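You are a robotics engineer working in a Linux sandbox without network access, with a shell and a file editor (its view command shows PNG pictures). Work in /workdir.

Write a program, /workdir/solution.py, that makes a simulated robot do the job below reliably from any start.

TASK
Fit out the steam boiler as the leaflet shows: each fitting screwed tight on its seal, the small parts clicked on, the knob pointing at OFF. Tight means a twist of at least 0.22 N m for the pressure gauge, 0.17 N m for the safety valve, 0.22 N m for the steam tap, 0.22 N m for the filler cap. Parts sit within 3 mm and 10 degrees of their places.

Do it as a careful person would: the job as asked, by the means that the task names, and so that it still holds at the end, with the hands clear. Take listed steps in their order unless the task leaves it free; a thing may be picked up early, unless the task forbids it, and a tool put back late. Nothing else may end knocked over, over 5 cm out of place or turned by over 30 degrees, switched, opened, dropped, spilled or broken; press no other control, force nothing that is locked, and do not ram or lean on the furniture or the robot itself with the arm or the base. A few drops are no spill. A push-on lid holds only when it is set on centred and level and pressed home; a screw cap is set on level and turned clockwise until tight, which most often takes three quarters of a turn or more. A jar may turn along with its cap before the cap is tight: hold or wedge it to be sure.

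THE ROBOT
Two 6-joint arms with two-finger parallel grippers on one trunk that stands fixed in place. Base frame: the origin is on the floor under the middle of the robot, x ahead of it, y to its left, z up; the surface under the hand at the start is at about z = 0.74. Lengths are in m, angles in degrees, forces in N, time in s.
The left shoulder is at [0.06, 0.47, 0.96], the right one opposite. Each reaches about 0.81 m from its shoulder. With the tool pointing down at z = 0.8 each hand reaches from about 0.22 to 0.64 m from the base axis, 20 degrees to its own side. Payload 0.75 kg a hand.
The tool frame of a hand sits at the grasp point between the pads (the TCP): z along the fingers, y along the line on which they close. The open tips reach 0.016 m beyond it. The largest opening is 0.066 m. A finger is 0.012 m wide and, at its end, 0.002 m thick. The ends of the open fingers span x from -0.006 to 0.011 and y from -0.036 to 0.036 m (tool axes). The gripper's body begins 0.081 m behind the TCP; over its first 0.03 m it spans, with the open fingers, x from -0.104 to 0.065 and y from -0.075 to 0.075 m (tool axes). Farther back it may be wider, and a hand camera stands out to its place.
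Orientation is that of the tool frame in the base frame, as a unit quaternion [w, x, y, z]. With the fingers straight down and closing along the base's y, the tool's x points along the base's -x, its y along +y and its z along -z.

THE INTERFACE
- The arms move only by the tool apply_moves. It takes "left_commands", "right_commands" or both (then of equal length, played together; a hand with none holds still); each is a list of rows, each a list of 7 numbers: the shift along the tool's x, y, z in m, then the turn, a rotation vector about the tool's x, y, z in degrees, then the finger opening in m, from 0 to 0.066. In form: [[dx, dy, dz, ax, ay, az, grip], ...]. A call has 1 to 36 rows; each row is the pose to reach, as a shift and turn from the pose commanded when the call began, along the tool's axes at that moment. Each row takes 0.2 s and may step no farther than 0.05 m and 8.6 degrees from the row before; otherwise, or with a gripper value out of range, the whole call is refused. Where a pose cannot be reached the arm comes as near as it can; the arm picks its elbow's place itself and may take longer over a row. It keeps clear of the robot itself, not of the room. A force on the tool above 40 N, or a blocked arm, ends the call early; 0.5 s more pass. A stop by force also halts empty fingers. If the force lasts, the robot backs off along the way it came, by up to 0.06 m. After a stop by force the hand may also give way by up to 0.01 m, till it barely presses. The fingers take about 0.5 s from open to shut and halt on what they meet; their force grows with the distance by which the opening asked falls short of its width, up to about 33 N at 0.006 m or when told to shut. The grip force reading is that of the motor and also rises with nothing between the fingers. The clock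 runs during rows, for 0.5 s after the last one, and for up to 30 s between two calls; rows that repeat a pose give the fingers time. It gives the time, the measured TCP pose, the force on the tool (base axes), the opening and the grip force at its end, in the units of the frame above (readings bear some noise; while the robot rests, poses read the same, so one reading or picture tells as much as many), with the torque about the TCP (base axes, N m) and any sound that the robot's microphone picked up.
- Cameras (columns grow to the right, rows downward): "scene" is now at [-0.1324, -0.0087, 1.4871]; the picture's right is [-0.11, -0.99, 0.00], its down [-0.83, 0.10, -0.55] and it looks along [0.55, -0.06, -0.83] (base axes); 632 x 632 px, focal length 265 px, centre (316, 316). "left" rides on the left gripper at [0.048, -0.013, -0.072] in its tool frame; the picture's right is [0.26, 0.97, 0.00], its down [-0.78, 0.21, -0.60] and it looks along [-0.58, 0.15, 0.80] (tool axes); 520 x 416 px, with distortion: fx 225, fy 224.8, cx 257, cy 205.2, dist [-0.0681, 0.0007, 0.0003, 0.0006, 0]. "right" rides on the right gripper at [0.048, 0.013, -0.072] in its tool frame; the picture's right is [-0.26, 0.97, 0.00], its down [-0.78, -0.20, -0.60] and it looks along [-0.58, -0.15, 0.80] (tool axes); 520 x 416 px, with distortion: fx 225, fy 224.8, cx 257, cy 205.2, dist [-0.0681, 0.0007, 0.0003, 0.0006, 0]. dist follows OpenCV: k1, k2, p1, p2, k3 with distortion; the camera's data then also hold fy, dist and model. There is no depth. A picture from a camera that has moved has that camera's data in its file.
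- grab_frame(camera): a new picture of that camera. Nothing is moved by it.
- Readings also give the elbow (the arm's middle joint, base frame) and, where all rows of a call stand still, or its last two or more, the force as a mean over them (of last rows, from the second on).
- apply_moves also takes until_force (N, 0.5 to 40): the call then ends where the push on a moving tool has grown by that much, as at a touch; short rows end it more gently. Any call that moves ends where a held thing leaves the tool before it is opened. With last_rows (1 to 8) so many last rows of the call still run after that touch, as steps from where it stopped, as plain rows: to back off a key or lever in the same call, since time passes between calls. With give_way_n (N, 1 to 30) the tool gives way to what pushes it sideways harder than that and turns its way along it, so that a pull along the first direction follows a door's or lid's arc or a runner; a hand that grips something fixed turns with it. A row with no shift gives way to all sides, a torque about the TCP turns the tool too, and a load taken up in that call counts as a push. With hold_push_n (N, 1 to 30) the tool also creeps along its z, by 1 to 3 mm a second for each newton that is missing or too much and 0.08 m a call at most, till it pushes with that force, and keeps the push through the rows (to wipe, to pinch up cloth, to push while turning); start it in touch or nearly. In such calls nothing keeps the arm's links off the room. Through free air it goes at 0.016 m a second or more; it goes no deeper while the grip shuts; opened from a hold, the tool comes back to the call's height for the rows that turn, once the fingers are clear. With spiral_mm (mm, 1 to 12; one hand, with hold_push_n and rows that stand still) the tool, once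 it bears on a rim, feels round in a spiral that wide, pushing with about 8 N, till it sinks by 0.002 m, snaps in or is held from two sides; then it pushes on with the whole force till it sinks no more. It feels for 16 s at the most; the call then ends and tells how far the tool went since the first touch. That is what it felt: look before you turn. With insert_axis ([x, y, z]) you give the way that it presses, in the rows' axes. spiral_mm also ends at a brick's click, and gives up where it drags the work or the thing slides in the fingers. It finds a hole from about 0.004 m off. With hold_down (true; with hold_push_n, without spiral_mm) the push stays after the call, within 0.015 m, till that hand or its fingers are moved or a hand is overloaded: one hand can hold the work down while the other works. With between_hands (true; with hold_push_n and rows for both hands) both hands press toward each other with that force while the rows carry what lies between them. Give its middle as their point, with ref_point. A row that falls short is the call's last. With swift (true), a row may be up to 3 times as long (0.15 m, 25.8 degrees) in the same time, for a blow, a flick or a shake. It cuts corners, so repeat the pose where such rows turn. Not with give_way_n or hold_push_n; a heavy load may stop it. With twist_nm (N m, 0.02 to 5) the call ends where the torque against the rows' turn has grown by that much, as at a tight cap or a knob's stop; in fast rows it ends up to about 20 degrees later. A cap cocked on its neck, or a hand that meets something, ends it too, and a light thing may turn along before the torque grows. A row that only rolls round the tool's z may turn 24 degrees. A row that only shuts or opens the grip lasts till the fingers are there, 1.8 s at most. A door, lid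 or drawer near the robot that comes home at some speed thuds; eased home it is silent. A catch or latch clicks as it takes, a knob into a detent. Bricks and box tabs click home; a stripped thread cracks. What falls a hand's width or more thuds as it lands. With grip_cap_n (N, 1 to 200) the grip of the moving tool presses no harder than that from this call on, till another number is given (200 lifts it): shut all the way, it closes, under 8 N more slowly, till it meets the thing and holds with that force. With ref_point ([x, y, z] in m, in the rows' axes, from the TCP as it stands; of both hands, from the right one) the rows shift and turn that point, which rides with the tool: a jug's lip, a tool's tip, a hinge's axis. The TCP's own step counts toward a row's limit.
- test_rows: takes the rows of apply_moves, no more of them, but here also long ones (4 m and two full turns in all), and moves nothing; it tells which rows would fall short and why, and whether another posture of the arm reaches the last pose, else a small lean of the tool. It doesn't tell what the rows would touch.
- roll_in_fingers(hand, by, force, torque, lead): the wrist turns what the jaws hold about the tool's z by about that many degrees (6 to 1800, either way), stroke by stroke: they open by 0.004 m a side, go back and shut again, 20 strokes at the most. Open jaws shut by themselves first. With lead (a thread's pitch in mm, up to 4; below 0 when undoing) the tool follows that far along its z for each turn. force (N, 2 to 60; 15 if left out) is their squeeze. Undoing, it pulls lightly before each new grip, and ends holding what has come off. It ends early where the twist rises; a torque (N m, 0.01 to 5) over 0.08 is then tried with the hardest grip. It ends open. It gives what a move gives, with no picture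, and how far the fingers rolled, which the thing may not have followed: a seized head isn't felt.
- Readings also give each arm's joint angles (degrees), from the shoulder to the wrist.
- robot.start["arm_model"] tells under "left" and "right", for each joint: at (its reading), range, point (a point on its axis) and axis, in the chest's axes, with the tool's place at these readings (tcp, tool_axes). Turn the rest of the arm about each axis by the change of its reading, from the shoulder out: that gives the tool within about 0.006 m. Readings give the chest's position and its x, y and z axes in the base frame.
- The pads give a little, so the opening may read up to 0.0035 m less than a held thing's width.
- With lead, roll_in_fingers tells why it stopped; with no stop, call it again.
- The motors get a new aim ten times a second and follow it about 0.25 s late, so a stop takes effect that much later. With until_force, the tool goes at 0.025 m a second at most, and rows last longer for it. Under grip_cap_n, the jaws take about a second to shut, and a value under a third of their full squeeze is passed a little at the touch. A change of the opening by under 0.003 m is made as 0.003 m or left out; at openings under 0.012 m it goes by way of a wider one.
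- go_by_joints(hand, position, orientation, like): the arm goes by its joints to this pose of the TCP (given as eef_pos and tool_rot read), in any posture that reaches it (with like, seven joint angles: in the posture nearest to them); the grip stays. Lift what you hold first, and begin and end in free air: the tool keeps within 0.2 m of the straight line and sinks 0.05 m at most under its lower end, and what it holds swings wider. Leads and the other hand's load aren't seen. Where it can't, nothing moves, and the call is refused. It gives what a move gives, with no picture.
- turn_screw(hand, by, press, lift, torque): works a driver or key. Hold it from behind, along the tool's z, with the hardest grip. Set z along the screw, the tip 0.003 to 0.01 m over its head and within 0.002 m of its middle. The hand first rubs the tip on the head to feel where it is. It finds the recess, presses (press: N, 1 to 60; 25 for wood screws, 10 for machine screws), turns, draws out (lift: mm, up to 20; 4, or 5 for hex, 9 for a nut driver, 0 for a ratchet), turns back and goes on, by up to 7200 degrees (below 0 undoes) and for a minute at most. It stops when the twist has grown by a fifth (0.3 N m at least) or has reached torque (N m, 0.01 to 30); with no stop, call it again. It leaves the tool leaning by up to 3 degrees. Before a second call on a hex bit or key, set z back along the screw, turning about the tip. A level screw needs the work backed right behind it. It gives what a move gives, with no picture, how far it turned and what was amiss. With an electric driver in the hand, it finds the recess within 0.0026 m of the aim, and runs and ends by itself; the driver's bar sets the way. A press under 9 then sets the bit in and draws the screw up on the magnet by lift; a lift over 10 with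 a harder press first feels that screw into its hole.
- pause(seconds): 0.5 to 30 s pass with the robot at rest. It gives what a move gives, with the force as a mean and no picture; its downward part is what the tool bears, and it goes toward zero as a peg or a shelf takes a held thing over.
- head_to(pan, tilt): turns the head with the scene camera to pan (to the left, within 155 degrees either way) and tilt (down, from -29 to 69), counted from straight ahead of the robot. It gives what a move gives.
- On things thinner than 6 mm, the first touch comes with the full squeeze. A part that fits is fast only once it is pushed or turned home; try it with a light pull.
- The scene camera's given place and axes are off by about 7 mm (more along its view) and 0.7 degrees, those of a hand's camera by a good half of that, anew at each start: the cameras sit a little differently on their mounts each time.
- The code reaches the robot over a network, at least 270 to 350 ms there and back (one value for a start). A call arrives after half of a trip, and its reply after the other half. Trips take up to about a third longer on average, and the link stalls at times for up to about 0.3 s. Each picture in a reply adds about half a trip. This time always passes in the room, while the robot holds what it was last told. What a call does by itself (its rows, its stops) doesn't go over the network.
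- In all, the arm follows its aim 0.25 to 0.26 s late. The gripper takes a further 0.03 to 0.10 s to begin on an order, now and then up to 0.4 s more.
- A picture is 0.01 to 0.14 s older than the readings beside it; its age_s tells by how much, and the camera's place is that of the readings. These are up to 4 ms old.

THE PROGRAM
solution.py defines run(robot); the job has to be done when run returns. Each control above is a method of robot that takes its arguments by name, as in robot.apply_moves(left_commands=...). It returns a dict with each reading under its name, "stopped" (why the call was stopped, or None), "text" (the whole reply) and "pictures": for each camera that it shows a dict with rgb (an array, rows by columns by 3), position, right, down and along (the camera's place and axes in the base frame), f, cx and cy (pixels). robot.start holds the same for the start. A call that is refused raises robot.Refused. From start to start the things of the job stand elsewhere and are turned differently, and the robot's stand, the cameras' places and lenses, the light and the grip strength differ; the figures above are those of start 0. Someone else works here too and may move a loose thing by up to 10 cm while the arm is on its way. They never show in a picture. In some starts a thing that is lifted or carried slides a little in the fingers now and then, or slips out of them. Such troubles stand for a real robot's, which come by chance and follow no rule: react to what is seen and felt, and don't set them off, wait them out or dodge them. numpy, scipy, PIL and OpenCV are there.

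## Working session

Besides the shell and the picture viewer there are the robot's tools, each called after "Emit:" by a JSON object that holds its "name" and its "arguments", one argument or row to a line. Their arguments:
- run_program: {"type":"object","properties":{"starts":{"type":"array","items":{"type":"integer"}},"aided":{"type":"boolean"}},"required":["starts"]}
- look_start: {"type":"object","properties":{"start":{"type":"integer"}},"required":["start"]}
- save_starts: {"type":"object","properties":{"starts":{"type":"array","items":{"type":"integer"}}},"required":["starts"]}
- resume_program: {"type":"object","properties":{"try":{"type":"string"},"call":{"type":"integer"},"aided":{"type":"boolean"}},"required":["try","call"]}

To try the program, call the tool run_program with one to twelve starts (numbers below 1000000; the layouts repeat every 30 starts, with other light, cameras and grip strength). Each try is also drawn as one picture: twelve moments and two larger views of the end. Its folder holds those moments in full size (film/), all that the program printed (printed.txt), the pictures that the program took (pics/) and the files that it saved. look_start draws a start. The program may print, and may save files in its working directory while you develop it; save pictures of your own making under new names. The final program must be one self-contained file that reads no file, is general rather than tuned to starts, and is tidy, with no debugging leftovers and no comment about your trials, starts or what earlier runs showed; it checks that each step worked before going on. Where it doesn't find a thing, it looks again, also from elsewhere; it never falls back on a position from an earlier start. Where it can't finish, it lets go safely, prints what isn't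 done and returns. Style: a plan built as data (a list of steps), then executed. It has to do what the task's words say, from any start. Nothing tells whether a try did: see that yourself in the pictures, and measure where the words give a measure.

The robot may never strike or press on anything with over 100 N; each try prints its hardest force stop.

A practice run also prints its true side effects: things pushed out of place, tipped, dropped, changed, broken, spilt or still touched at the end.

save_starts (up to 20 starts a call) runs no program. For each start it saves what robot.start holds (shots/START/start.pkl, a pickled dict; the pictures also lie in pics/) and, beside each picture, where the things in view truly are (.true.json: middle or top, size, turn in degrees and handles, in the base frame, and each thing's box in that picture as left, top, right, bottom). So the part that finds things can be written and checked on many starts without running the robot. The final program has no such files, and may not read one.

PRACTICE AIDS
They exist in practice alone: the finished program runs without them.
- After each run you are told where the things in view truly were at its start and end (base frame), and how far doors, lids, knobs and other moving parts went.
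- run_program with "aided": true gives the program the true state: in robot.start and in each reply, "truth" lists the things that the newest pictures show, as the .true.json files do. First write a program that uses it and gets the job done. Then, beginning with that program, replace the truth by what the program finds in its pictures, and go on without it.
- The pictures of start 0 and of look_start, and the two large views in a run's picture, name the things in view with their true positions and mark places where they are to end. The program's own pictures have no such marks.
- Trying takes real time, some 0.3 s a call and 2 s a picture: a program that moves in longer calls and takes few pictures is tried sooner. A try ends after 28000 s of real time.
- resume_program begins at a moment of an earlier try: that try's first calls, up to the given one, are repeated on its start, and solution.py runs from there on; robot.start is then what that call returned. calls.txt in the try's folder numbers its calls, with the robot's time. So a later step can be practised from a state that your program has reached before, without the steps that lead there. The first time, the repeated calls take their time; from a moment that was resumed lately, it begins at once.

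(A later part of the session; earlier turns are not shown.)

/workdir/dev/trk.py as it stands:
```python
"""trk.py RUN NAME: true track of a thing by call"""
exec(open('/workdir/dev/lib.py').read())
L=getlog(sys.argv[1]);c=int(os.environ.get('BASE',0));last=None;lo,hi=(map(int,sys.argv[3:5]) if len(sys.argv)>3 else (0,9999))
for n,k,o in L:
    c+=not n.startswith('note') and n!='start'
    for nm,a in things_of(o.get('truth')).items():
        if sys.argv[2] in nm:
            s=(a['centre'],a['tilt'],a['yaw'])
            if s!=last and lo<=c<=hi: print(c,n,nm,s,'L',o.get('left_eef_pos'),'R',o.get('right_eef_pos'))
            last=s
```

```bash
cd /workdir && cat src/j_*.py
```

```text
# ---------------------------------------------------------------------------- taking and setting down


def unspun(T, like):
    """T turned about its own axis to be as near as it can to another pose."""
    return T @ rot('z', heading(T[:3, :3].T @ like[:3, 0]))


def on_boiler(site, height):
    """The pose, in the boiler's frame, of an upright thing on a site with its lower end that high (mm)."""
    return shift(*np.array([*SITES[site], height]) * MM)


class Handler(Planner):
    """Takes things, carries them and sets them down, looking before and after."""

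    def set_grip(self, arm, width, force=200):
        arm.grip = width
        arm.command([arm.aim], wait=1, grip_cap_n=force)

    def shut(self, arm, thing, hold, force):
        self.set_grip(arm, 0, force)
        if abs(arm.width + 0.0015 - hold.width) > 0.0045 or arm.width < 0.002:
            raise Trouble(f'the fingers missed the {thing.name}')

    def slide(self, arm, T, pace=0.3):
        arm.insist(arm.slide(T, pace=pace))

    def rise(self, arm, height=HOVER, pace=0.3):
        self.slide(arm, arm.tool_at(lifted(arm, arm.q, height)), pace)

    def hover(self, arm, T, opening):
        """Brings an empty hand to just above a tool pose."""
        arm.grip = arm.spread = opening
        self.go(arm, arm.joints_for(above(T, HOVER)))

    def merit(self, thing, T, view, outlines, shape=None):
        """How well a fit is borne out by edges and colours."""
        backdrop, T = Backdrop(view, self.bodies(view, [thing])), inverse(self.camera(view)) @ T
        return agreement(outlines) + 0.3 * backdrop.overlap(shape or thing.shape, T[None])[0]

    def refit(self, thing, T, views, doubt):
        """Fits a thing that is close to T, whichever way its spout or its mark points."""
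        T, outlines = self.refine(thing, T, views, doubt, reaches=(8, 6, 4, 3, 2, 2))
        if thing.period == 360:
            return self.refine(thing, self.best_spin(thing, T, views, thing.shape), views, doubt, reaches=(4, 2))
        return T, outlines

    def confirm(self, thing, views):
        """Refits a resting thing to close views of it."""
        doubt = self.rest_doubt(thing, thing.T, 0.003, 4) * [1, 1, 1, 1.5, 1.5, 1, 1]
        T, outlines = self.refit(thing, thing.T, views, doubt)
        merit = self.merit(thing, T, views[-1], outlines)
        if merit < 0.5:
            wider = self.try_at(thing, thing.T, [Backdrop(view, self.bodies(view, [thing])) for view in views])
            merit, T = wider if wider[0] > merit + 0.05 else (merit, T)
        if merit < FAINT:
            raise Trouble(f'the {thing.name} is not where it was')
        thing.T = T

    def take(self, thing, grasp):
        arm, hold, planned, views = grasp.arm, grasp.hold, thing.T, []
        self.hover(arm, planned @ grasp.tool, hold.opening(0.007))
        for height in (0.016, 0.008):
            views.append(self.look(arm))
            self.confirm(thing, views)
            target = (unspun(thing.T, planned) if hold.any_spin else thing.T) @ grasp.tool
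            if norm(gap(target, planned @ grasp.tool)[3:]) > 35:
                raise Trouble(f'the {thing.name} lies otherwise than it seemed')
            self.slide(arm, above(target, height), 0.1)
        arm.home_in(target, grasp.point, (0.6 if hold.loose else 0.8) * MM)
        if hold.loose:
            self.set_grip(arm, hold.width + 0.004)
            self.set_grip(arm, hold.width)
        else:
            self.shut(arm, thing, hold, thing.squeeze)
        in_hand = inverse(arm.tool) @ (thing.T if thing.period else unspun(thing.T, planned))
        off_centre = apply(in_hand @ grasp.tool, grasp.point)[1]
        arm.held, arm.grasp, arm.in_hand = thing, grasp, shift(y=-off_centre) @ in_hand
        if thing.is_ring:
            arm.ease_up(7 * MM, grasp.point)
        self.rise(arm, pace=0.12)
        view = self.look(arm)
        try:
            self.check_hand(arm, view)
        except Trouble:
            self.confirm(thing, [view])
            arm.held = None
            raise Trouble(f'the {thing.name} has stayed where it was') from None

    def check_hand(self, arm, view):
        """Measures how the held thing sits between the fingers, searching farther where it may have slid or swung."""
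        thing, grasp, guess, back = arm.held, arm.grasp, arm.in_hand, inverse(arm.mount)
        pivot, others = apply(grasp.tool, grasp.point), self.bodies(view, [thing])
        doubt = np.diag([2 * MM, 0.5 * MM, 2 * MM, 6 if grasp.hold.aside else 1.5, 5, 1.5, 4]) ** 2
        shapes, backdrop = [thing.shape], Backdrop(view, others)
        if arm.cradling:
            most = 2 * thing.radius - arm.width
            shapes = [thing.shape.squashed(guess[1, :3], max(0, most - less * MM)) for less in (0, 1.2, 2.4, 3.6)]

        def place(x):
            return back @ vary(guess, pivot, x)

        def judged(shape, start, spread):
            x, _, outlines = fit([(view, shape, place, others)], spread, start, (9, 7, 5, 3, 2, 2))
            return self.merit(thing, arm.tool @ vary(guess, pivot, x), view, outlines, shape), tuple(x)

        merit, x = max(judged(shape, None, doubt) for shape in shapes)
        if merit < (SURE if thing.is_ring else LIKELY):
            start = search(lambda x: backdrop.overlap(thing.shape, place(x)), 4 * doubt)[0]
            wider = max(judged(shape, start, 4 * doubt) for shape in shapes)
            merit, x = wider if wider[0] > merit + 0.08 else (merit, x)
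        if merit < (0.5 if arm.cradling else 0.15):
            raise Trouble(f'the {thing.name} is not seen in the hand')
        T = vary(guess, pivot, np.array(x))
        arm.in_hand = view.in_hand = T if thing.period else unspun(T, inverse(grasp.tool))

    def let_go(self, arm):
        thing = arm.held
        thing.T, arm.held = arm.tool @ arm.in_hand, None
        self.set_grip(arm, arm.grasp.hold.opening(0.004), thing.squeeze)
        self.rise(arm)

    def landing(self, arm, place):
        """The tool pose that sets the held thing at a place, as nearly so as leaves the hand room and reach."""
        thing, planned, bulks = arm.held, place @ arm.grasp.tool, self.bulks()
        slip, pivot = gap(place @ inverse(arm.in_hand), planned), apply(planned, arm.grasp.point)
        for share in (0,) if arm.grasp.hold.roll else (1, 0.6, 0.3, 0):
            T = nudge(planned, slip * share * [0, 0, 0, 1, 1, 1], pivot)
            T = pose(apply(place, thing.middle) - apply(T @ arm.in_hand, thing.middle)) @ T
            tips = apply(T, hand_balls(arm.width)[:6, :3] * np.array([[[1, 1, 1]], [[1, -1, 1]]]))[..., 2].min()
            T = above(T, TABLE - min(thing.lowest(T @ arm.in_hand) + 0.5 * MM, tips))
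            if clearance(T, hand_balls(arm.width + 0.008), bulks)[0] > MM and slack(arm.joints_for(T)) > 2:
                break
        return T

    def set_down(self, arm, place, looking=True):
        """Sets the held thing on the table."""
        thing, drop = arm.held, place @ arm.grasp.hold.drops[arm.grasp.index[3]]
        self.go(arm, arm.joints_for(above(self.landing(arm, drop), HOVER)))
        if looking:
            self.check_hand(arm, self.look(arm))
        target = self.landing(arm, drop)
        try:
            self.slide(arm, above(target, 0.01), 0.15)
            arm.sink(target, apply(arm.in_hand, thing.middle))
        except Trouble:
            if arm.held.lowest(arm.tool @ arm.in_hand) > TABLE + 0.025:
                raise
            arm.relax()
        self.let_go(arm)
        thing.T = pose((thing.centre - apply(drop, thing.middle)) * [1, 1, 0]) @ place
        if looking:
            self.confirm(thing, [self.look(arm)])

    def bring(self, thing, goals):
        """Gets a thing into a hand that suits one of the goals, which are poses with the costs of the grasps there;
        returns that arm and that pose."""
        self.dislodge(thing)
        for _ in range(5):
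            cost, grasp, place, final = self.plan_transfer(thing, goals, self.bulks([thing]))
            if np.isinf(cost):
                raise Trouble(f'no hand can bring the {thing.name} to its place')
            thing.trying = [grasp.index]
            self.take(thing, grasp)
            if final:
                return grasp.arm, place
            self.set_down(grasp.arm, place)
        raise Trouble(f'the {thing.name} does not come to lie well')

    def move_aside(self, thing):
        self.dislodge(thing)
        self.set_down(*self.bring(thing, self.stops(thing, self.bulks(), True, thing.tilts[:1])))

    def takeable(self, thing):
        return thing.T is not None and not thing.fitted \
            and self.taking_costs(thing, thing.T, self.bulks([thing])).min() < TAKEABLE

    def shove(self, thing, shove):
        arm, planned, end = shove.pusher.arm, thing.centre, shove.pusher.end
        arm.grip = 0
        self.go(arm, arm.joints_for(above(shove.tool, HOVER)))
        view = self.look(arm)
        if arm.held is not None:
            self.check_hand(arm, view)
            end = pusher(arm, arm.held, arm.in_hand).end
        with suppress(Trouble):  # the pusher may hide the thing
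            self.confirm(thing, [view])
        start = pose((thing.centre - planned) * [1, 1, 0]) @ shove.tool @ pose(shove.pusher.end - end)
        self.slide(arm, above(start, 0.015), 0.1)
        arm.sink(start, end)
        self.slide(arm, pose(shove.way * SHOVE) @ start, 0.05)
        self.slide(arm, pose(shove.way * (SHOVE - 0.01) + UP * HOVER) @ start, 0.15)
        self.find(thing, [thing.centre + shove.way * (SHOVE - 0.01)], [self.look(arm)])

    def pry(self, ring):
        """Lifts one side of a ring over the top of its peg with one fingertip, and tips it off."""
        arm, tip, tools, frame = self.plan_pry(ring, self.bulks([ring]))
        self.hover(arm, frame @ tools[0], PRYING)
        views = []
        for height in (0.02, 0.012):
            views.append(self.look(arm))
            self.confirm(ring, views)
            frame[:3, 3] = *ring.T[:2, 3], np.clip(ring.T[2, 3] - TABLE - PEG_SEAT, -MM, MM) + TABLE + PEG_SEAT
            self.slide(arm, above(frame @ tools[0], height), 0.1)
        for tool in tools[:2]:
            arm.home_in(frame @ tool, tip, 1.2 * MM)
        arm.ease_up(6 * MM, tip)
        for tool in tools[2:]:
            self.slide(arm, frame @ tool, 0.04)
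        self.rise(arm, pace=0.1)
        self.find(ring, [ring.centre])

    def dislodge(self, thing):
        """Shoves a thing that no hand can take till one can: with the fingertips, or else with a long part as a rake.
        Parts that are in the way of that are moved aside. A ring is pried off its peg."""
        shoves = 0
        for _ in range(4):
            if on_peg(thing, thing.T) and not self.takeable(thing):
                self.pry(thing)
        while not self.takeable(thing):
            bulks, shoves = self.bulks([thing]), shoves + 1
            escapes = self.escapes(thing, bulks)
            shove = min((self.plan_shove(pusher(arm, arm.held, arm.in_hand), thing, escapes, bulks)
                         for arm in self.arms.values()), key=lambda shove: shove.cost)
            if shove.pusher and shoves < 16:
                self.shove(thing, shove)
            elif self.taking_costs(thing, thing.T, bulks).min() < np.inf:
                break
            elif shoves >= 16 or not self.get_help(thing, escapes):
                raise Trouble(f'no hand can get at the {thing.name}')
        if shoves:
            self.clear_hands()

    def get_help(self, thing, escapes):
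        """Takes a rake with which the thing can be shoved, or else moves its nearest neighbour aside."""
        self.clear_hands()
        for rake in (self.things[name] for name in RAKES):
            if self.takeable(rake):
                goals = [(rake.T, self.rake_costs(rake, thing, escapes, self.bulks([thing, rake])))]
                if self.plan_transfer(rake, goals, self.bulks([rake]))[0] < np.inf:
                    return self.bring(rake, goals)
        for other in sorted(self.placed([thing]), key=lambda other: norm(other.centre - thing.centre)):
            if norm(other.centre - thing.centre) < 0.2 and other.holds and not on_peg(other, other.T) and self.takeable(other):
                self.move_aside(other)
                return True
        return False

    def clear_hands(self):
        """Gets the hands empty and up in free air; returns the places where what they held may be."""
        places = []
        for arm in self.arms.values():
            thing, low = arm.held, arm.tool[2, 3] < 0.98
            if low or thing is not None:
                arm.relax()
            if thing is not None:
                places.append(apply(arm.tool @ arm.in_hand, thing.middle))
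                arm.held = thing if arm.width > 0.002 else None
            if arm.held is None and arm.grip < arm.spread:
                self.set_grip(arm, arm.spread)
            if low and not arm.slide(arm.tool_at(lifted(arm, arm.q, HOVER)), pace=0.12):
                arm.relax()
                arm.held = None
                self.set_grip(arm, arm.spread)
                self.rise(arm, pace=0.12)
            if arm.held is not None:
                cost, place = min(((costs[arm.grasp.index], T) for T, costs in self.stops(thing, self.bulks(), True)),
                                  key=lambda stop: stop[0])
                self.set_down(arm, place if np.isfinite(cost) else thing.T, looking=False)
                places.append(thing.centre)
            if arm.tool[2, 3] < 0.96:
                self.travel(arm, lifted(arm, arm.q, 0.08), None)
        return places

    def boiler_seen(self, view, site):
        """The boiler's pose as this one view shows it, which holds for small moves of that arm."""
        guess, back, centre = self.boiler, inverse(self.camera(view)), np.r_[SITES[site], 0] * MM
        doubt, others = np.diag([1.5 * MM] * 3 + [0.5] * 3 + [0.01]) ** 2, self.boiler_target(view)[3]

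        def place(x):
            return back @ vary(guess, centre, x)

        x = fit([(view, BOILER_MARKS, place, others + [(BOILER_CASE, back @ guess)])], doubt, reaches=(7, 5, 3, 2))[0]
        return vary(guess, centre, fit([(view, BOILER, place, others)], doubt, x, (2, 2))[0])

    def sight(self, arm, site, rest):
        """Looks at the held thing and the boiler; returns the tool pose that puts the thing at a pose on a site."""
        view = self.look(arm)
        self.check_hand(arm, view)
        target = self.boiler_seen(view, site) @ rest @ inverse(arm.in_hand)
        if clearance(target, hand_balls(arm.width), self.bulks())[0] < -3 * MM or slack(arm.joints_for(target)) < -6:
            raise Trouble(f'the {arm.held.name} sits badly in the hand')
        return target

    def line_up(self, arm, site, rest, entry):
        """Brings the held thing over a site, its lower end just above the entry; returns the tool pose at which
        it would rest there in a pose given in the boiler's frame."""
        clear = entry - arm.held.lowest(rest)
        self.go(arm, arm.joints_for(above(self.boiler @ rest @ inverse(arm.in_hand), clear + 0.03)))
        for tries in range(4):
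            for height, across in ((14, 3), (4, 1.5), (3, 0.45)):
                target = self.sight(arm, site, rest)
                arm.home_in(above(target, clear + height * MM), arm.in_hand[:3, 3], across * MM)
            if norm(arm.error(target, arm.in_hand[:3, 3])[:2]) < (0.7 + 0.3 * tries) * MM:
                return target
            self.rise(arm, 0.022)
        raise Trouble(f'the {arm.held.name} does not come into line')

    def inspect(self, arm, thing, site):
        """Looks for a thing at each height at which it may be on its site; returns its pose from that site."""
        view = self.look(arm)
        seen = self.boiler_seen(view, site) @ inverse(self.boiler)
        doubt, best = np.array([0.8 * MM, 0.8 * MM, 2.5 * MM, 4, 4, 0.1, 8]), (0.0, None)
        for start in sorted(thing.haunts, key=lambda T: abs(T[2, 3] - thing.T[2, 3])):
            if best[0] < SURE or thing.is_ring:
                T, outlines = self.refit(thing, seen @ unspun(start, thing.T), [view], doubt)
                best = max(best, (self.merit(thing, T, view, outlines), T), key=lambda found: found[0])
        merit, T = best
        if merit < FAINT:
            raise Trouble(f'the {thing.name} is not seen on its site')
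        thing.T = inverse(seen) @ T
        return inverse(self.boiler @ on_boiler(site, 0)) @ thing.T
```

```bash
cd /workdir && cat src/k_*.py src/l_*.py src/m_*.py
```

```text
# ---------------------------------------------------------------------------- fitting things on the boiler

THREAD_TURN = 1080
MOST_TWIST = 0.3
TRIES = 7


class Fitter(Handler):
    """The ways in which a part goes on: each takes up the work wherever it stands."""

    def is_on(self, thing, step):
        T = inverse(self.boiler @ on_boiler(step.site, 0)) @ thing.T
        highest = max((step.entry + step.rest) / 2, step.rest + 4) * MM
        return not thing.jammed and norm(T[:2, 3]) < 3 * MM and T[2, 3] < highest and tilt_of(T) < 24

    def check_seated(self, thing, step, T, within):
        if abs(T[2, 3] - step.seat * MM) > within or not self.is_on(thing, step):
            raise Trouble(f'the {thing.name} is not down on its seat')

    def fetch(self, thing, step):
        """Gets a part into a hand; returns that arm and the pose, in the boiler's frame, that it is to rest in."""
        thing.jammed, thing.turned = False, 0
        goal = self.boiler @ on_boiler(step.site, step.rest)
        arm, rest = self.bring(thing, self.by_spin(thing, goal, step.spins, self.bulks([thing])))
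        return arm, inverse(self.boiler) @ rest

    def lay_ready(self, thing, step):
        """Moves a part into the open if no hand could take it once the parts before it are on the boiler."""
        before = {self.things[other.part]: self.boiler @ on_boiler(other.site, other.seat)
                  for other in FITTING[:[other.part for other in FITTING].index(step.part)]}
        bulks = self.bulks([thing, *before]) + [bulk.moved(T) for other, T in before.items() for bulk in other.bulks]
        if self.taking_costs(thing, thing.T, bulks).min() > TAKEABLE - 0.4:
            self.move_aside(thing)

    def insert(self, thing, step):
        """Brings a part and slides it on till it rests, feeling round where it does not go on at once; returns
        the arm and the tool pose at which the part would be home."""
        (arm, rest), depth = self.fetch(thing, step), (step.entry - step.rest) * MM
        for _ in range(3):
            target, end = self.line_up(arm, step.site, rest, step.entry * MM), arm.in_hand[:3, 3]
            left = arm.sink(target, end, patience=2)
            if left > depth / 2:
                target = arm.rub(target, end)
                left = arm.sink(target, end, patience=2)
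            if left < depth / 2:
                return arm, pose(UP * (step.seat - step.rest) * MM - arm.error(target, end)[:3] * [1, 1, 0]) @ target
            arm.relax()
            self.rise(arm, 0.025)
        raise Trouble(f'the {thing.name} does not go on')

    def press(self, thing, step, width, across=0 * UP, aside=0 * UP, **forces):
        """Presses a part home with the fingertips that far apart (mm); returns the arm and the height left."""
        hold, seat = Hold(thing.height / MM, width, 0, leans=(0, 60)), self.boiler @ on_boiler(step.site, step.seat)
        bulks = [bulk for bulk in self.bulks([thing]) if norm(bulk.T[:2, 3] - seat[:2, 3]) > 0.002]
        grasp = self.best_grasp(hold, seat, bulks, across)
        arm, clear = grasp.arm, (step.rest - step.seat + 4) * MM
        self.hover(arm, above(seat @ grasp.tool, clear - 0.015), hold.width)
        for height, within in ((0.01, 3 * MM), (0, 0.8 * MM)):
            target = self.boiler_seen(self.look(arm), step.site) @ inverse(self.boiler) @ pose(aside) @ seat @ grasp.tool
            arm.home_in(above(target, clear + height), grasp.point, within)
        left = arm.push(target, grasp.point, **forces)
        self.rise(arm)
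        self.set_grip(arm, WIDE)
        thing.T = unspun(above(seat, max(left, 0)), thing.T)
        return arm, left

    def slip_over(self, thing, step):
        """Slips a ring over the tip of its stud, and lets go only when it is seen to be in line."""
        arm, rest = self.fetch(thing, step)
        target = self.line_up(arm, step.site, rest, step.entry * MM)
        for _ in range(4):
            arm.sink(above(target, -MM), arm.in_hand[:3, 3], patience=2)
            view = self.look(arm)
            self.check_hand(arm, view)
            error = gap(self.boiler_seen(view, step.site) @ rest, arm.tool @ arm.in_hand)
            if norm(error[:2]) < 1.1 * MM and norm(error[3:5]) < 21:
                self.let_go(arm)
                return self.inspect(arm, thing, step.site)
            target = pose(error[:3]) @ arm.tool
            arm.home_in(above(target, -error[2]), arm.in_hand[:3, 3], 0.3 * MM)
        raise Trouble(f'the {thing.name} does not come into line')

    def lay_seal(self, thing, step):
        """Lays a seal on its stud and presses it down, on its high and its low side if it is tilted or binds."""
        radius, hinge = thing.radius / MM, 0 * UP
        if not self.is_on(thing, step):
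            self.slip_over(thing, step)
        for _ in range(5):
            if not self.is_on(thing, step):
                raise Trouble(f'the {thing.name} is not on its stud')
            slope = thing.T[:3, 2] * [1, 1, 0]
            hinge = unit(np.cross(UP, slope)) if norm(slope) > 0.17 else hinge
            arm, left = self.press(thing, step, 2 * radius - 8.2, hinge, slope * thing.height, hardest=21, enough=12)
            T, hinge = self.inspect(arm, thing, step.site), arm.tool[:3, 1]
            if left < 2 * MM:
                return self.check_seated(thing, step, T, 3.5 * MM)
        thing.jammed = True
        raise Trouble(f'the {thing.name} does not go down')

    def drop_in(self, thing, step):
        arm, _ = self.insert(thing, step)
        self.let_go(arm)
        self.check_seated(thing, step, self.inspect(arm, thing, step.site), 3 * MM)

    def click_on(self, thing, step):
        """Pushes a part on while it is held, and if that brings no click, harder from above."""
        arm = self.arms['left']
        clicks, seat = arm.clicks, self.boiler @ on_boiler(step.site, step.seat)
        try:
            if not thing.clicked and not self.is_on(thing, step):
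                arm, target = self.insert(thing, step)
                if arm.clicks == clicks:
                    arm.push(target, arm.in_hand[:3, 3], hardest=18)
                self.let_go(arm)
            for _ in range(3):
                if thing.clicked or arm.clicks > clicks:
                    thing.T = unspun(seat, thing.T)
                    return
                arm, left = self.press(thing, step, 0, hardest=33)
                if left < -3 * MM:
                    raise Trouble(f'the {thing.name} is not on its site')
        finally:
            thing.clicked |= arm.clicks > clicks
        thing.jammed = not thing.clicked
        raise Trouble(f'the {thing.name} does not click')

    def best_stroke(self, thing):
        """The grasp from which the longest easy turn can be made, and that turn."""
        hold = thing.holds[0]
        costs = np.where(hold.fits, self.grasp_costs([hold], thing.T, self.bulks([thing])), np.inf)
        worst, options = costs, []
        for steps in range(1, 21):
            worst = np.maximum(worst, np.roll(costs, steps, -1))
            options.append((worst.min() + 8 / steps, steps, worst.argmin()))
        cost, steps, index = min(options)
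        if np.isinf(cost):
            raise Trouble(f'there is no room to turn the {thing.name}')
        return self.grasp_at([hold], np.unravel_index(index, costs.shape)), 15 * steps

    def surround(self, grasp, T, site):
        """Brings open fingers down round a part at pose T; returns how its arm's camera would correct T."""
        arm = grasp.arm
        self.hover(arm, T @ grasp.tool, grasp.hold.opening(0.005))
        for height, across in ((0.012, 3 * MM), (0, 1.2 * MM)):
            seen = self.boiler_seen(self.look(arm), site) @ inverse(self.boiler)
            arm.home_in(above(seen @ T @ grasp.tool, height), grasp.point, across)
        return seen

    def swing(self, grasp, T, start, end, lead=0.0, **options):
        """Turns the hand clockwise round the axis of pose T; returns the angle that it got to."""
        arm, angles = grasp.arm, np.linspace(start, end, int(abs(end - start) / 2) + 2)
        path = arm.joints_for(T @ shift(z=-lead * (angles - start) / 360) @ rot('z', -angles) @ grasp.tool)
        return end if arm.follow(path[1:], **options) else angles[np.abs(path - arm.q).sum(1).argmin()]

    def tighten(self, thing, step):
        """Turns a part stroke by stroke, till two strokes end with the twist asked for, over what idle ones read.
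        The grip is such that it slips before the thread can come to harm."""
        def place():
            height = step.seat + (step.rest - step.seat) * max(0, 1 - thing.turned / THREAD_TURN)
            return unspun(self.boiler @ on_boiler(step.site, height), start)

        start, hold, lead = thing.T, thing.holds[0], (step.rest - step.seat) * MM * 360 / THREAD_TURN
        thing.T = place()
        grasp, stroke = self.best_stroke(thing)
        arm, seen, firm = grasp.arm, self.surround(grasp, place(), step.site), 0
        angle = self.swing(grasp, seen @ place(), 0, stroke, pace=0.6) if thing.turned > THREAD_TURN / 2 else 0
        idle = [arm.twist(thing.T)] * (angle == stroke)
        for extra in range(-THREAD_TURN // stroke - 3, 8):
            begin = max(0, stroke - 60) if firm or extra > 0 else 0
            if arm.in_step and angle != begin:
                self.swing(grasp, seen @ place(), angle, begin, pace=0.9)
            T = place() @ rot('z', -begin)
            if not arm.in_step or norm(arm.error(seen @ T @ grasp.tool, grasp.point)[:3]) > 4 * MM:
                self.rise(arm)
                seen = self.surround(grasp, T, step.site)
            self.shut(arm, thing, hold, (1 + 0.1 * max(extra, 0)) / hold.width)
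            angle = self.swing(grasp, seen @ place(), begin, stroke, lead, pace=0.6, twist_nm=MOST_TWIST)
            thing.turned, thing.T = thing.turned + angle - begin, thing.T @ rot('z', begin - angle)
            if arm.in_step and thing.turned < 0.85 * THREAD_TURN:
                idle.append(arm.twist(thing.T))
            elif thing.turned > 0.9 * THREAD_TURN or extra > 0:
                firm += 'torque' in arm.stop or arm.in_step and arm.twist(thing.T) - np.median(idle or [0.3]) > step.twist
            if not arm.in_step:
                arm.relax()
            self.set_grip(arm, hold.opening(0.004))
            if firm == 2:
                thing.T = place()
                self.rise(arm)
                return self.set_grip(arm, WIDE)
        thing.turned, thing.jammed = 0, thing.misses > 1
        raise Trouble(f'the {thing.name} does not come tight')

    def screw_on(self, thing, step):
        if not self.is_on(thing, step):
            self.let_go(self.insert(thing, step)[0])
        self.tighten(thing, step)

    def click_and_point(self, thing, step):
        """Clicks a knob on, and turns it till its mark points along the boiler's x."""
        self.click_on(thing, step)
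        for _ in range(6):
            grasp, stroke = self.best_stroke(thing)
            arm, T = grasp.arm, thing.T @ rot('z', -stroke / 2)
            self.hover(arm, T @ grasp.tool, WIDE)
            off = heading(self.inspect(arm, thing, step.site)[:3, 0])
            if abs(off) < 4:
                return
            T = unspun(self.boiler @ on_boiler(step.site, step.seat), T)
            seen = self.surround(grasp, T, step.site)
            self.shut(arm, thing, grasp.hold, thing.squeeze)
            angle = self.swing(grasp, seen @ T, 0, np.clip(off, -stroke / 2, stroke / 2), pace=0.2, twist_nm=MOST_TWIST)
            thing.T = thing.T @ rot('z', -angle)
            arm.relax()
            self.set_grip(arm, grasp.hold.opening(0.004))
            self.rise(arm)
        raise Trouble(f'the {thing.name} does not point at OFF')

    def carry_out(self, step):
        """Does a step; after a trouble it clears the hands, finds the part again and goes on from there."""
        thing = self.things[step.part]
        heights = np.linspace(step.seat, step.entry, int((step.entry - step.seat) / 5) + 2)
        thing.haunts = [self.boiler @ on_boiler(step.site, height) for height in heights]
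        if thing.is_ring:
            inner = norm(thing.shape.corners[:, :2], axis=1).min()
            for tilt in rot('y', np.array([20, 55])):  # hanging from the tip
                hang = shift(inner * (1 - tilt[0, 0]) - 0.75 * MM, 0, -0.85 * inner * tilt[0, 2]) @ tilt
                thing.haunts += list(self.boiler @ on_boiler(step.site, step.entry) @ rot('z', AZIMUTHS[::3]) @ hang)
        for thing.misses in range(TRIES):
            try:
                if thing.misses or thing.T is None:
                    places = [self.boiler[:3, 3] if thing.T is None else thing.centre] + self.clear_hands()
                    if not thing.clicked and thing.turned < 180:
                        self.find(thing, places)
                step.action(self, thing, step)
                thing.fitted = step.action is not Fitter.lay_ready
                return True
            except Trouble as trouble:
                print(f'{step.part}, try {thing.misses + 1}: {trouble}')
                thing.trying, thing.failed = [], thing.failed + thing.trying
                if isinstance(trouble, Hopeless):
                    break
        return False

    def withdraw(self):
        """Sets down what is held and takes both hands clear."""
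        for _ in range(3):
            try:
                self.clear_hands()
                for side, arm in self.arms.items():
                    self.travel(arm, self.rest_posture(side), None)
                return
            except Trouble as trouble:
                print(f'withdrawing: {trouble}')


# ---------------------------------------------------------------------------- the job

# Heights are in mm over the boiler's top, for a part's lower end: where it enters its site, where it comes to
# rest by its own weight, and where it sits when it is home. The twist, in N m, makes a fitting tight; the spins
# are the steps of AZIMUTHS by which a part may be turned on its site.
Step = namedtuple('Step', 'action part site entry rest seat twist spins', defaults=[0, range(len(AZIMUTHS))])
FITTING = [
    Step(Fitter.lay_seal, 'black seal', 'WATER', 30.8, 30.0, 4.6),
    Step(Fitter.lay_seal, 'green seal', 'STEAM', 22.8, 22.0, 4.6),
    Step(Fitter.lay_seal, 'red seal', 'SAFETY', 22.8, 21.5, 4.6),
    Step(Fitter.lay_seal, 'blue seal', 'GAUGE', 22.8, 21.5, 4.6),
    Step(Fitter.drop_in, 'strainer', 'WATER', 30.8, 8.8, 8.8),
    Step(Fitter.screw_on, 'filler cap', 'WATER', 30.8, 14.6, 8.6, twist=0.22),
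    Step(Fitter.screw_on, 'safety valve', 'SAFETY', 22.8, 13.1, 8.6, twist=0.17),
    Step(Fitter.screw_on, 'steam tap', 'STEAM', 22.8, 13.1, 8.6, twist=0.22),
    Step(Fitter.screw_on, 'pressure gauge', 'GAUGE', 22.8, 13.1, 8.6, twist=0.22),
    Step(Fitter.click_on, 'red handwheel', 'STEAM', 66.1, 56.5, 55.0),
    Step(Fitter.click_on, 'green lens', 'green post', 8.6, 2.5, 0.0),
    Step(Fitter.click_on, 'red lens', 'red post', 8.6, 2.5, 0.0),
    Step(Fitter.click_on, 'blue stopper', 'OUTLET', 20.0, 5.0, 2.9),
    Step(Fitter.click_and_point, 'heat knob', 'knob pin', 11.8, 2.5, 0.0, spins=[0]),
]
PLAN = [step._replace(action=Fitter.lay_ready) for step in FITTING[6:] + FITTING[4:6]] + FITTING


def run(robot):
    fitter = Fitter(robot)
    try:
        fitter.survey()
        for step in PLAN:
            if not fitter.carry_out(step) and step in FITTING:
                break
    except Trouble as trouble:
        print(f'surveying: {trouble}')
    if fitter.leaflet is not None:
        fitter.withdraw()
    missing = [step.part for step in FITTING if not fitter.things[step.part].fitted]
    print('Not fitted: ' + ', '.join(missing) if missing else 'The boiler is fitted out.')
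```

```bash
cd /workdir && cat dev/rec.py dev/hlp.py; cat dev/e27.py; cat mk.sh; cat dev/br.py; head -c 3000 runs/082_start66/trace.txt
```

```text
import pickle, time, traceback
np.set_printoptions(precision=2, suppress=True, linewidth=200)
LOG=[]
class Rec:
    def __init__(s,r): s._r=r;s.start=r.start;s.Refused=r.Refused;s.last=r.start;s.truth={};LOG.append(('start',{},s._strip(r.start)))
    def _strip(s,o):
        d={k:v for k,v in o.items() if k!='pictures'}
        t=o.get('truth') or []
        if isinstance(t,dict): t=t.get('things',[])
        for a in t: s.truth[a['name']]=a
        if 'time' in o: s.time=o['time']
        d['pictures']={c:{k:v for k,v in p.items() if k!='rgb'} for c,p in o.get('pictures',{}).items()};return d
    def __getattr__(s,n):
        def f(**k):
            o=getattr(s._r,n)(**k);LOG.append((n,k,s._strip(o)));s.last=o
            if o.get('stopped') and 'left the tool' not in o['stopped'] and 'torque grew' not in o['stopped'] or 'out of reach' in o['text']: print('!!',ncalls(),(o.get('stopped') or str(extra(o)))[:90])
            return o
        return f
def extra(o): return [l for l in o['text'].split('\n') if not l.startswith(('left_','right_','chest','head pan','time','left joints allow','right joints allow'))]
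def note(tag,**k): LOG.append(('note:'+tag,k,{}))
import builtins
say=builtins.print
TRACE=open('trace.txt','w')
def print(*a,**k): say(*a,**k,file=TRACE,flush=True)
def run(robot):
    try: main(Rec(robot))
    except Exception: say(traceback.format_exc()[-1000:]);print(traceback.format_exc())
    finally: pickle.dump(LOG,open('log.pkl','wb'))
TN=lambda n:n.replace('blue stopper','blue outlet stopper').replace(' lens',' lamp lens')
def ncalls(): return sum(1 for n,_,_ in LOG if not n.startswith('note') and n!='start')+Rec.base
Rec.base=0
def save(W,tag):
    d=dict(errors=W.errors,doubt=W.doubt,boiler_guess=W.boiler_guess,leaflet=W.leaflet,call=ncalls(),truth=W.robot.truth,
        things={n:(t.T,t.fitted) for n,t in W.things.items()},arms={s:(a.aim,a.in_step,a.lean,a.grip,a.held and (a.held.name,a.grasp.index),a.in_hand) for s,a in W.arms.items()},
        first={s:(dict(rgb=v.rgb,f=v.focal[0],fy=v.focal[1],cx=v.middle[0],cy=v.middle[1],dist=v.distortion),None) for s,v in W.first_views.items()})
    pickle.dump(d,open('ck_%s.pkl'%tag,'wb'));print('ck',tag,d['call'])
def load(W,path):
    d=pickle.load(open('/workdir/runs/%s/ck_%s.pkl'%tuple(path.split(':')),'rb'));W.adopt(d['errors'],d['doubt']);W.boiler_guess,W.leaflet=d['boiler_guess'],d['leaflet'];Rec.base=d['call']
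    if hasattr(W.robot,'truth'): W.robot.truth={**d['truth'],**W.robot.truth}
    for n,(T,f) in d['things'].items(): W.things[n].T,W.things[n].fitted=T,f
    for s,a in W.arms.items(): a.aim,a.in_step,a.lean,a.grip,h,a.in_hand=d['arms'][s];a.held=h and W.things[h[0]];a.grasp=h and W.grasp_at(a.held.holds,h[1])
    for s,(p,m) in d['first'].items(): v=W.first_views[s]=View(p);v.side,v.width,v.held,v.window=s,WIDE,None,None
import sys
VERBOSE=False;CUR=[''];MERIT=[0]
E6=np.array([1e3,1e3,1e3,1,1,1])
def hook(cls,name):
    def deco(f):
        old=getattr(cls,name);setattr(cls,name,lambda *a,**k:f(old,*a,**k))
    return deco
def tr(W,n): t=W.robot.truth.get(TN(n),{});return '%s y%s t%s'%(t.get('centre'),t.get('yaw'),t.get('tilt'))
def sounds(arm): return [l[:50] for l in extra(arm.reply) if l.strip() and 'stops so far' not in l][:2] or ''
def caller(n=3): return sys._getframe(n).f_code.co_name
@hook(Handler,'merit')
def _(old,W,th,T,v,outs,shape=None):
    m=old(W,th,T,v,outs,shape);MERIT.append(round(float(m),2));note('fit',kind=caller(),name=th.name,T=T,agree=agreement(outs),merit=m,errors=W.errors,boiler=W.boiler,side=v.side);return m
@hook(Handler,'check_hand')
def _(old,W,arm,v):
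    MERIT.clear();n=arm.held.name
    try: old(W,arm,v)
    except Trouble: print('   unseen c%d w%.1f'%(ncalls(),arm.width*1e3),MERIT,tr(W,n));raise
@hook(Handler,'take')
def _(old,W,th,g):
    print(' take %s c%d %s hold %d lean %.0f'%(th.name,ncalls(),g.arm.side,th.holds.index(g.hold),angle_between((th.T@g.tool)[:3,2],-UP)),tr(W,th.name));old(W,th,g)
    print('  held c%d w%.1f g%.0f'%(ncalls(),g.arm.width*1e3,g.arm.reply[g.arm.side+'_grasp_force']),MERIT,(gap(g.arm.in_hand@g.tool@pose(g.point),pose(g.point))*E6).round(1),tr(W,th.name))
@hook(Handler,'set_down')
def _(old,W,arm,place,**k):
    th=arm.held;old(W,arm,place,**k);print('  set c%d'%ncalls(),(th.centre*1e3).round(),'t%.0f'%angle_between(th.T[:3,2],UP),tr(W,th.name))
@hook(Handler,'sight')
def _(old,W,arm,site,rest):
    T=old(W,arm,site,rest);e=-arm.error(T,arm.in_hand[:3,3])*E6;note('sight',e=e,name=arm.held.name,in_hand=arm.in_hand)
    if e[2]<rest[2,3]*0+[s.entry-s.rest for s in FITTING if s.part==arm.held.name][0]+8: print('   sight c%d'%ncalls(),e.round(1)[:5],MERIT,tr(W,arm.held.name))
    return T
@hook(Arm,'sink')
def _(old,arm,T,p,**k):
    c=ncalls();left=old(arm,T,p,**k);who=caller()
    if who in('insert','slip_over','shove'): print('  sink c%d n%d'%(ncalls(),ncalls()-c),(-arm.error(T,p)*E6).round(1)[:5],'w%.1f F%.0f'%(arm.width*1e3,norm(arm.force)),tr(arm,CUR[0]),sounds(arm))
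    return left
@hook(Arm,'rub')
def _(old,arm,T,p):
    c=ncalls();R=old(arm,T,p);print('  rub n%d'%(ncalls()-c),(gap(R,T)[:2]*1e3).round(1));return R
@hook(Arm,'push')
def _(old,s,T,p,*a,**k):
    c=s.clicks;n=ncalls();left=old(s,T,p,*a,**k);print('  push c%d n%d left %.1f click %d'%(ncalls(),ncalls()-n,left*1e3,s.clicks-c),s.side[0],'lean %.0f'%angle_between(s.tool[:3,2],-UP),(s.error(T,p)[:2]*1e3).round(1),tr(s,CUR[0]));return left
@hook(Handler,'inspect')
def _(old,W,arm,th,site):
    T=old(W,arm,th,site);print('  seat c%d'%ncalls(),(T[:3,3]*1e3).round(1),'tilt %.1f head %.0f'%(angle_between(T[:3,2],UP),heading(T[:3,0])),tr(W,th.name));return T
@hook(Fitter,'best_stroke')
def _(old,W,th):
    g,stroke=old(W,th);print('  strokes c%d'%ncalls(),g.arm.side,stroke,'lean %.0f'%angle_between(g.tool[:3,2],-UP));return g,stroke
@hook(Fitter,'swing')
def _(old,W,g,T,a,b,*r,**k):
    e=old(W,g,T,a,b,*r,**k);arm=g.arm
    if 'twist_nm' in k: print('  turn %.0f'%(e-a),'g%.0f M %.2f'%(arm.reply[arm.side+'_grasp_force'],arm.twist(T)),tr(W,CUR[0])[15:],arm.stop[-28:] if 'tool pass' not in arm.stop else 'FORCE')
    return e
@hook(Handler,'shove')
def _(old,W,th,sh):
    print('  shove',th.name,'c%d t%.0f'%(ncalls(),W.robot.time),(apply(th.T,th.shape.centre)*1e3).round(),'tilt %.0f'%angle_between(th.T[:3,2],UP),tr(W,th.name),'%.1f %s %s way %.0f h%.0f'%(sh.cost,sh.pusher.arm.side,'rake' if sh.pusher.width else 'tips',heading(sh.way),(apply(sh.tool,sh.pusher.end)[2]-TABLE)*1e3));old(W,th,sh)
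def fresh(robot,ck=None):
    W=Fitter(robot)
    if ck: load(W,ck)
    else: W.survey();save(W,'survey');print('missing',[n for n,t in W.things.items() if t.T is None])
    return W
def held(W): return W.arms['left' if W.arms['left'].held else 'right']
def simple(W,names=None,stop=False,limit=3800,plan=None):
    out=[];broken=set()
    for step in plan or PLAN:
        ready=step.action is Fitter.lay_ready;tag=('ready ' if ready else '')+step.part
        if (names is None or step.part in names) and not W.things[step.part].fitted and W.robot.time<limit and step.site not in broken:
            c=ncalls();print('==',tag,'t%.0f c%d'%(W.robot.time,c));CUR[0]=step.part
            try:
                ok=W.carry_out(step)
                if ok and ncalls()>c: save(W,tag.replace(' ','_'))
                if not ok: print('FAILED',tag);W.withdraw()
            except Exception: print(traceback.format_exc());ok=False;out.append('EXC')
            if not ok: broken.add(step.site)
            if not ok or W.things[step.part].misses or ready and ncalls()>c: out.append('%s %s'%(tag,'FAILED' if not ok else '+%d'%W.things[step.part].misses))
            if stop and not ok: break
    W.withdraw();s='END t%.0f cpu %.0f c%d %s'%(W.robot.time,time.process_time(),ncalls(),'; '.join(out));say(s);print(s)
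NAMES=[s.part for s in FITTING]
@hook(Handler,'pry')
def _(old,W,th):
    print(' pry %s c%d'%(th.name,ncalls()),tr(W,th.name),tr(W,'seal board'))
    try: old(W,th)
    finally: print('  pried c%d'%ncalls(),None if th.T is None else ((th.centre*1e3).round(),round(tilt_of(th.T))),tr(W,th.name),tr(W,'seal board'))
def main(robot):
    global VERBOSE,TRIES;VERBOSE=False;TRIES=4
    simple(fresh(robot))
#!/bin/bash
# usage: mk.sh experiment.py  -> builds solution.py from src + recorder + experiment
cd /workdir && cat src/[a-y]_*.py dev/rec.py dev/hlp.py dev/$1 > solution.py && python3 -c "import ast;ast.parse(open('solution.py').read())"
"""br.py RUN [starts] -> brief traces"""
import sys,glob,re
for f in sorted(glob.glob('/workdir/runs/%s_*/trace.txt'%sys.argv[1])):
    s=f.split('start')[1].split('/')[0]
    if sys.argv[2:] and s not in sys.argv[2:]: continue
    out='#'+s
    for l in open(f):
        l=l.rstrip();w=l.split()
        z=re.search(r', 0\.(\d+)\] y\S+ t(\d+)',l);z='%s/%s'%(z[1].ljust(3,'0'),z[2]) if z else ''
        if not w or w[0] in('ck','sight','sink','missing','turn','strokes','END','FAILED'): continue
        if w[0]=='==': out+='\n '+' '.join(w[1:-2])+':'
        elif w[0]=='take': m=re.search(r'c(\d+) (\w)\w+ hold (\d) lean (\d+)',l);out+=' c%s %s%s@%s'%m.groups()
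        elif w[0]=='cradle': out+=' ('+' '.join(x.split('>')[1].split('/')[0]+'/%.0f'%float(x.split('/')[1]) for x in w[1:])+')'
        elif w[0]=='pry': out+=' '+w[3]
        elif w[0]=='pried': out+=' pry'+z
        elif w[0]=='held': out+=' H'
        elif w[0]=='unseen': out+=' U'+z
        elif w[0]=='set': out+=' set'+z
        elif w[0]=='seat': out+=' S'+z
        elif w[0]=='push': out+=' P'+w[4]+'*'*int(w[6])
        elif w[0]=='rub': out+=' rub'
        elif w[0]=='shove': out+=' shove'+z
        elif ', try ' in l: out+=' <%s>'%re.sub(r'the \w+ (seal|lens|cap|valve|tap|gauge|knob|stopper|handwheel) ?','',l.split(': ',1)[1])[:38]
        else: out+=' |'+l[:50]
    print(re.sub(r'\n ready [\w ]+:(?=\n)','',out))
ck survey 54
missing []
== black seal t123 c54
 pry black seal c54 [0.453, 0.301, 0.764] y-82.0 t0 [0.414, 0.331, 0.754] y-82.0 t0
  pried c79 (array([444., 282., 754.]), 29) [0.444, 0.287, 0.764] y-83.0 t29 [0.41, 0.326, 0.754] y-85.0 t0
 take strainer c82 left hold 0 lean 0 [0.544, 0.359, 0.759] y143.0 t0
  held c94 w2.9 g33 [0.52] [-2.6 -0.1 -1.8 -0.8  2.1 -2.6] [0.541, 0.357, 0.799] y-160.0 t1
  set c107 [422. 479. 757.] t0 [0.419, 0.483, 0.759] y-1.0 t0
 take strainer c111 left hold 0 lean 0 [0.419, 0.483, 0.759] y-1.0 t0
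  held c122 w2.9 g34 [0.66] [-0.2  0.1 -0.6 -0.5 -1.6  0.8] [0.418, 0.483, 0.799] y1.0 t1
  set c133 [568. 325. 756.] t0 [0.567, 0.332, 0.759] y108.0 t0
 take strainer c137 left hold 0 lean 0 [0.567, 0.332, 0.759] y108.0 t0
  held c147 w2.9 g33 [0.6] [-0.7 -0.3  2.2 -2.8 -0.9 -0.1] [0.567, 0.333, 0.798] y107.0 t0
  set c160 [423. 479. 757.] t0 [0.42, 0.483, 0.759] y1.0 t0
 take strainer c164 left hold 0 lean 0 [0.42, 0.483, 0.759] y1.0 t0
  held c175 w2.9 g33 [0.69] [ 0.1  0.1 -0.1 -0.2 -1.3  0.5] [0.418, 0.485, 0.798] y1.0 t0
  set c186 [567. 324. 757.] t0 [0.566, 0.332, 0.759] y107.0 t0
 take strainer c190 left hold 0 lean 0 [0.566, 0.332, 0.759] y107.0 t0
  held c201 w2.9 g33 [0.55] [-0.1 -0.3 -0.8 -2.6  0.7 -0.1] [0.568, 0.331, 0.801] y105.0 t0
  set c212 [422. 479. 757.] t0 [0.419, 0.483, 0.759] y0.0 t0
 take strainer c216 left hold 0 lean 0 [0.419, 0.483, 0.759] y0.0 t0
  held c227 w2.9 g34 [0.67] [ 0.2  0.2  0.5  0.3 -1.2  0.1] [0.419, 0.483, 0.798] y1.0 t0
  set c236 [564. 326. 757.] t0 [0.564, 0.334, 0.759] y106.0 t0
 take strainer c240 left hold 0 lean 0 [0.564, 0.334, 0.759] y106.0 t0
  held c253 w2.9 g33 [0.61] [-0.5 -0.3  0.8 -2.2  1.6 -0.7] [0.561, 0.335, 0.796] y106.0 t1
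  set c265 [423. 479. 757.] t0 [0.42, 0.483, 0.759] y0.0 t0
 take strainer c269 left hold 0 lean 0 [0.42, 0.483, 0.759] y0.0 t0
  held c281 w2.9 g33 [0.64] [ 0.5  0.1 -0.2 -0.4 -1.   0.4] [0.417, 0.484, 0.798] y0.0 t1
  set c291 [567. 325. 756.] t0 [0.566, 0.332, 0.759] y106.0 t0
 take strainer c295 left hold 0 lean 0 [0.566, 0.332, 0.759] y106.0 t0
  held c308 w2.9 g32 [0.54] [ 0.4 -0.4 -1.2 -2.9  1.  -0.2] [0.569, 0.332, 0.801] y104.0 t0
  set c321 [421. 478. 757.] t0 [0.418, 0.482, 0.759] y2.0 t0
 take strainer c325 left hold 0 lean 0 [0.418, 0.482, 0.759] y2.0 t0
  held c338 w2.9 g33 [0.65] [ 0.   0.1 -1.1 -0.3 -1.5  0. ] [0.414, 0.481, 0.798] y3.0 t1
  set c347 [565. 325. 757.] t0 [0.564, 0.333, 0.759] y106.0 t0
 take strainer c351 left hold 0 lean 0 [0.564, 0.333, 0.759] y106.0 t0
  held c367 w2.9 g32 [0.61] [-0.2 -0.3 -0.5 -2.6  1.4 -1.1] [0.564, 0.332, 0.8] y106.0 t0
  set c380 [420. 478. 757.] t0 [0.418, 0.483, 0.759] y0.0 t0
 take strainer c384 left hold 0 lean 0 [0.418, 0.483, 0.759] y0.0 t0
  held c396 w2.9 g33 [0.75] [ 0.4  0.2  2.9  0.1 -0.7 -0.2] [0.417, 0.483, 0.795] y-1.0 t1
  set c406 [567. 324. 757.] t0 [0.567, 0.332, 0.759] y105.0 t0
 take strainer c410 left hold 0 lean 0 [0.567, 0.332, 0.759] y105.0 t0
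  held c423 w2.9 g3
```

```bash
cd /workdir/dev && python3 br.py 082 62 69 70 | cut -c1-700; python3 trk.py 082_start69 'seal board' | head -30
```

```text
#62
 black seal: c50 pry765/24 c79 pry765/23 c112 pry766/17 c139 pry766/17 <no hand can get under > c148 pry764/29 c172 l0@35 H S847/0 P0.7 S847/0
 green seal: c246 pry763/52 <no hand can get at > c283 l1@8 H set742/0 c307 r1@15 H S850/6 P1.4 S847/0
 red seal: c377 l0@38 H S861/17 P1.0 S847/0
 blue seal: c450 l0@30 H S863/3 P5.8 S856/21 P0.2 S847/0
#69
 black seal: c51 pry766/13 c75 pry764/29 c104 l1@33 H S866/21 P15.8 S862/3 P0.3 S847/0
 green seal: c210 pry763/54 <no hand can get at > c248 l3@17 H set742/0 c281 r1@30 H S847/0 P0.6 S847/0
 red seal: c351 l0@30 <is not where it was> c363 l0@30 H S863/3 P0.2 S847/0
 blue seal: c434 l0@15 H S863/2 P0.4 S847/0
#70
 black seal: c56 pry766/19 c82 pry764/30 <no hand can get at > c122 l1@30 H S851/5 P0.6 S847/0
 green seal: c200 pry763/59 c226 l2@13 H set742/0 c261 l0@37 H S860/33 <is not on its stud> c314 r1@34 <the fingers missed > P0.8 S847/0
 red seal: c369 l0@17 H S861/11 P0.1 S847/0
 blue seal: c452 l0@7 H S863/2 P-0.2 S847/0
0 start seal board ([0.574, 0.397, 0.754], 0, -107.0) L [0.3779, 0.1784, 1.01] R [0.3202, -0.1519, 1.0687]
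64 apply_moves seal board ([0.574, 0.396, 0.754], 0, -107.0) L [0.5948, 0.3721, 0.7775] R [0.2998, -0.4246, 1.0599]
65 apply_moves seal board ([0.574, 0.395, 0.754], 0, -107.0) L [0.5935, 0.3709, 0.7787] R [0.2998, -0.4246, 1.0599]
67 apply_moves seal board ([0.575, 0.394, 0.754], 0, -108.0) L [0.5942, 0.3653, 0.7883] R [0.2998, -0.4246, 1.0599]
68 apply_moves seal board ([0.58, 0.383, 0.754], 0, -109.0) L [0.5996, 0.3563, 0.7936] R [0.2998, -0.4246, 1.0599]
86 apply_moves seal board ([0.58, 0.382, 0.754], 0, -109.0) L [0.5988, 0.3573, 0.78] R [0.2997, -0.4246, 1.0599]
87 apply_moves seal board ([0.58, 0.381, 0.754], 0, -109.0) L [0.5986, 0.3565, 0.7793] R [0.2997, -0.4246, 1.0599]
88 apply_moves seal board ([0.581, 0.379, 0.754], 0, -109.0) L [0.5997, 0.3552, 0.7807] R [0.2997, -0.4246, 1.0599]
89 apply_moves seal board ([0.581, 0.378, 0.754], 0, -110.0) L [0.6003, 0.3543, 0.7805] R [0.2997, -0.4246, 1.0599]
96 apply_moves seal board ([0.581, 0.377, 0.754], 0, -110.0) L [0.5977, 0.3474, 0.7889] R [0.2997, -0.4246, 1.0599]
97 apply_moves seal board ([0.584, 0.37, 0.754], 0, -111.0) L [0.6026, 0.3373, 0.7963] R [0.2997, -0.4246, 1.0599]
114 apply_moves seal board ([0.583, 0.369, 0.754], 0, -112.0) L [0.5984, 0.3272, 0.788] R [0.2996, -0.4246, 1.0598]
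226 apply_moves seal board ([0.583, 0.37, 0.754], 0, -112.0) L [0.6224, 0.3739, 0.7848] R [0.2993, -0.4246, 1.0597]
258 apply_moves seal board ([0.586, 0.37, 0.754], 0, -113.0) L [0.6335, 0.3807, 0.7868] R [0.2995, -0.4245, 1.0598]
264 apply_moves seal board ([0.59, 0.372, 0.754], 0, -113.0) L [0.6311, 0.3802, 0.7834] R [0.2994, -0.4245, 1.0598]
266 apply_moves seal board ([0.589, 0.372, 0.754], 0, -112.0) L [0.6306, 0.3809, 0.7834] R [0.2994, -0.4245, 1.0598]
267 apply_moves seal board ([0.59, 0.372, 0.756], 1, -112.0) L [0.6309, 0.3811, 0.7857] R [0.2994, -0.4245, 1.0598]
268 apply_moves seal board ([0.589, 0.373, 0.757], 2, -112.0) L [0.6303, 0.3815, 0.7878] R [0.2994, -0.4245, 1.0598]
269 apply_moves seal board ([0.553, 0.347, 0.754], 0, -113.0) L [0.6325, 0.3811, 0.7963] R [0.2994, -0.4245, 1.0598]
448 apply_moves seal board ([0.552, 0.347, 0.754], 0, -112.0) L [0.5328, 0.3934, 0.7748] R [0.2994, -0.4236, 1.0608]
```

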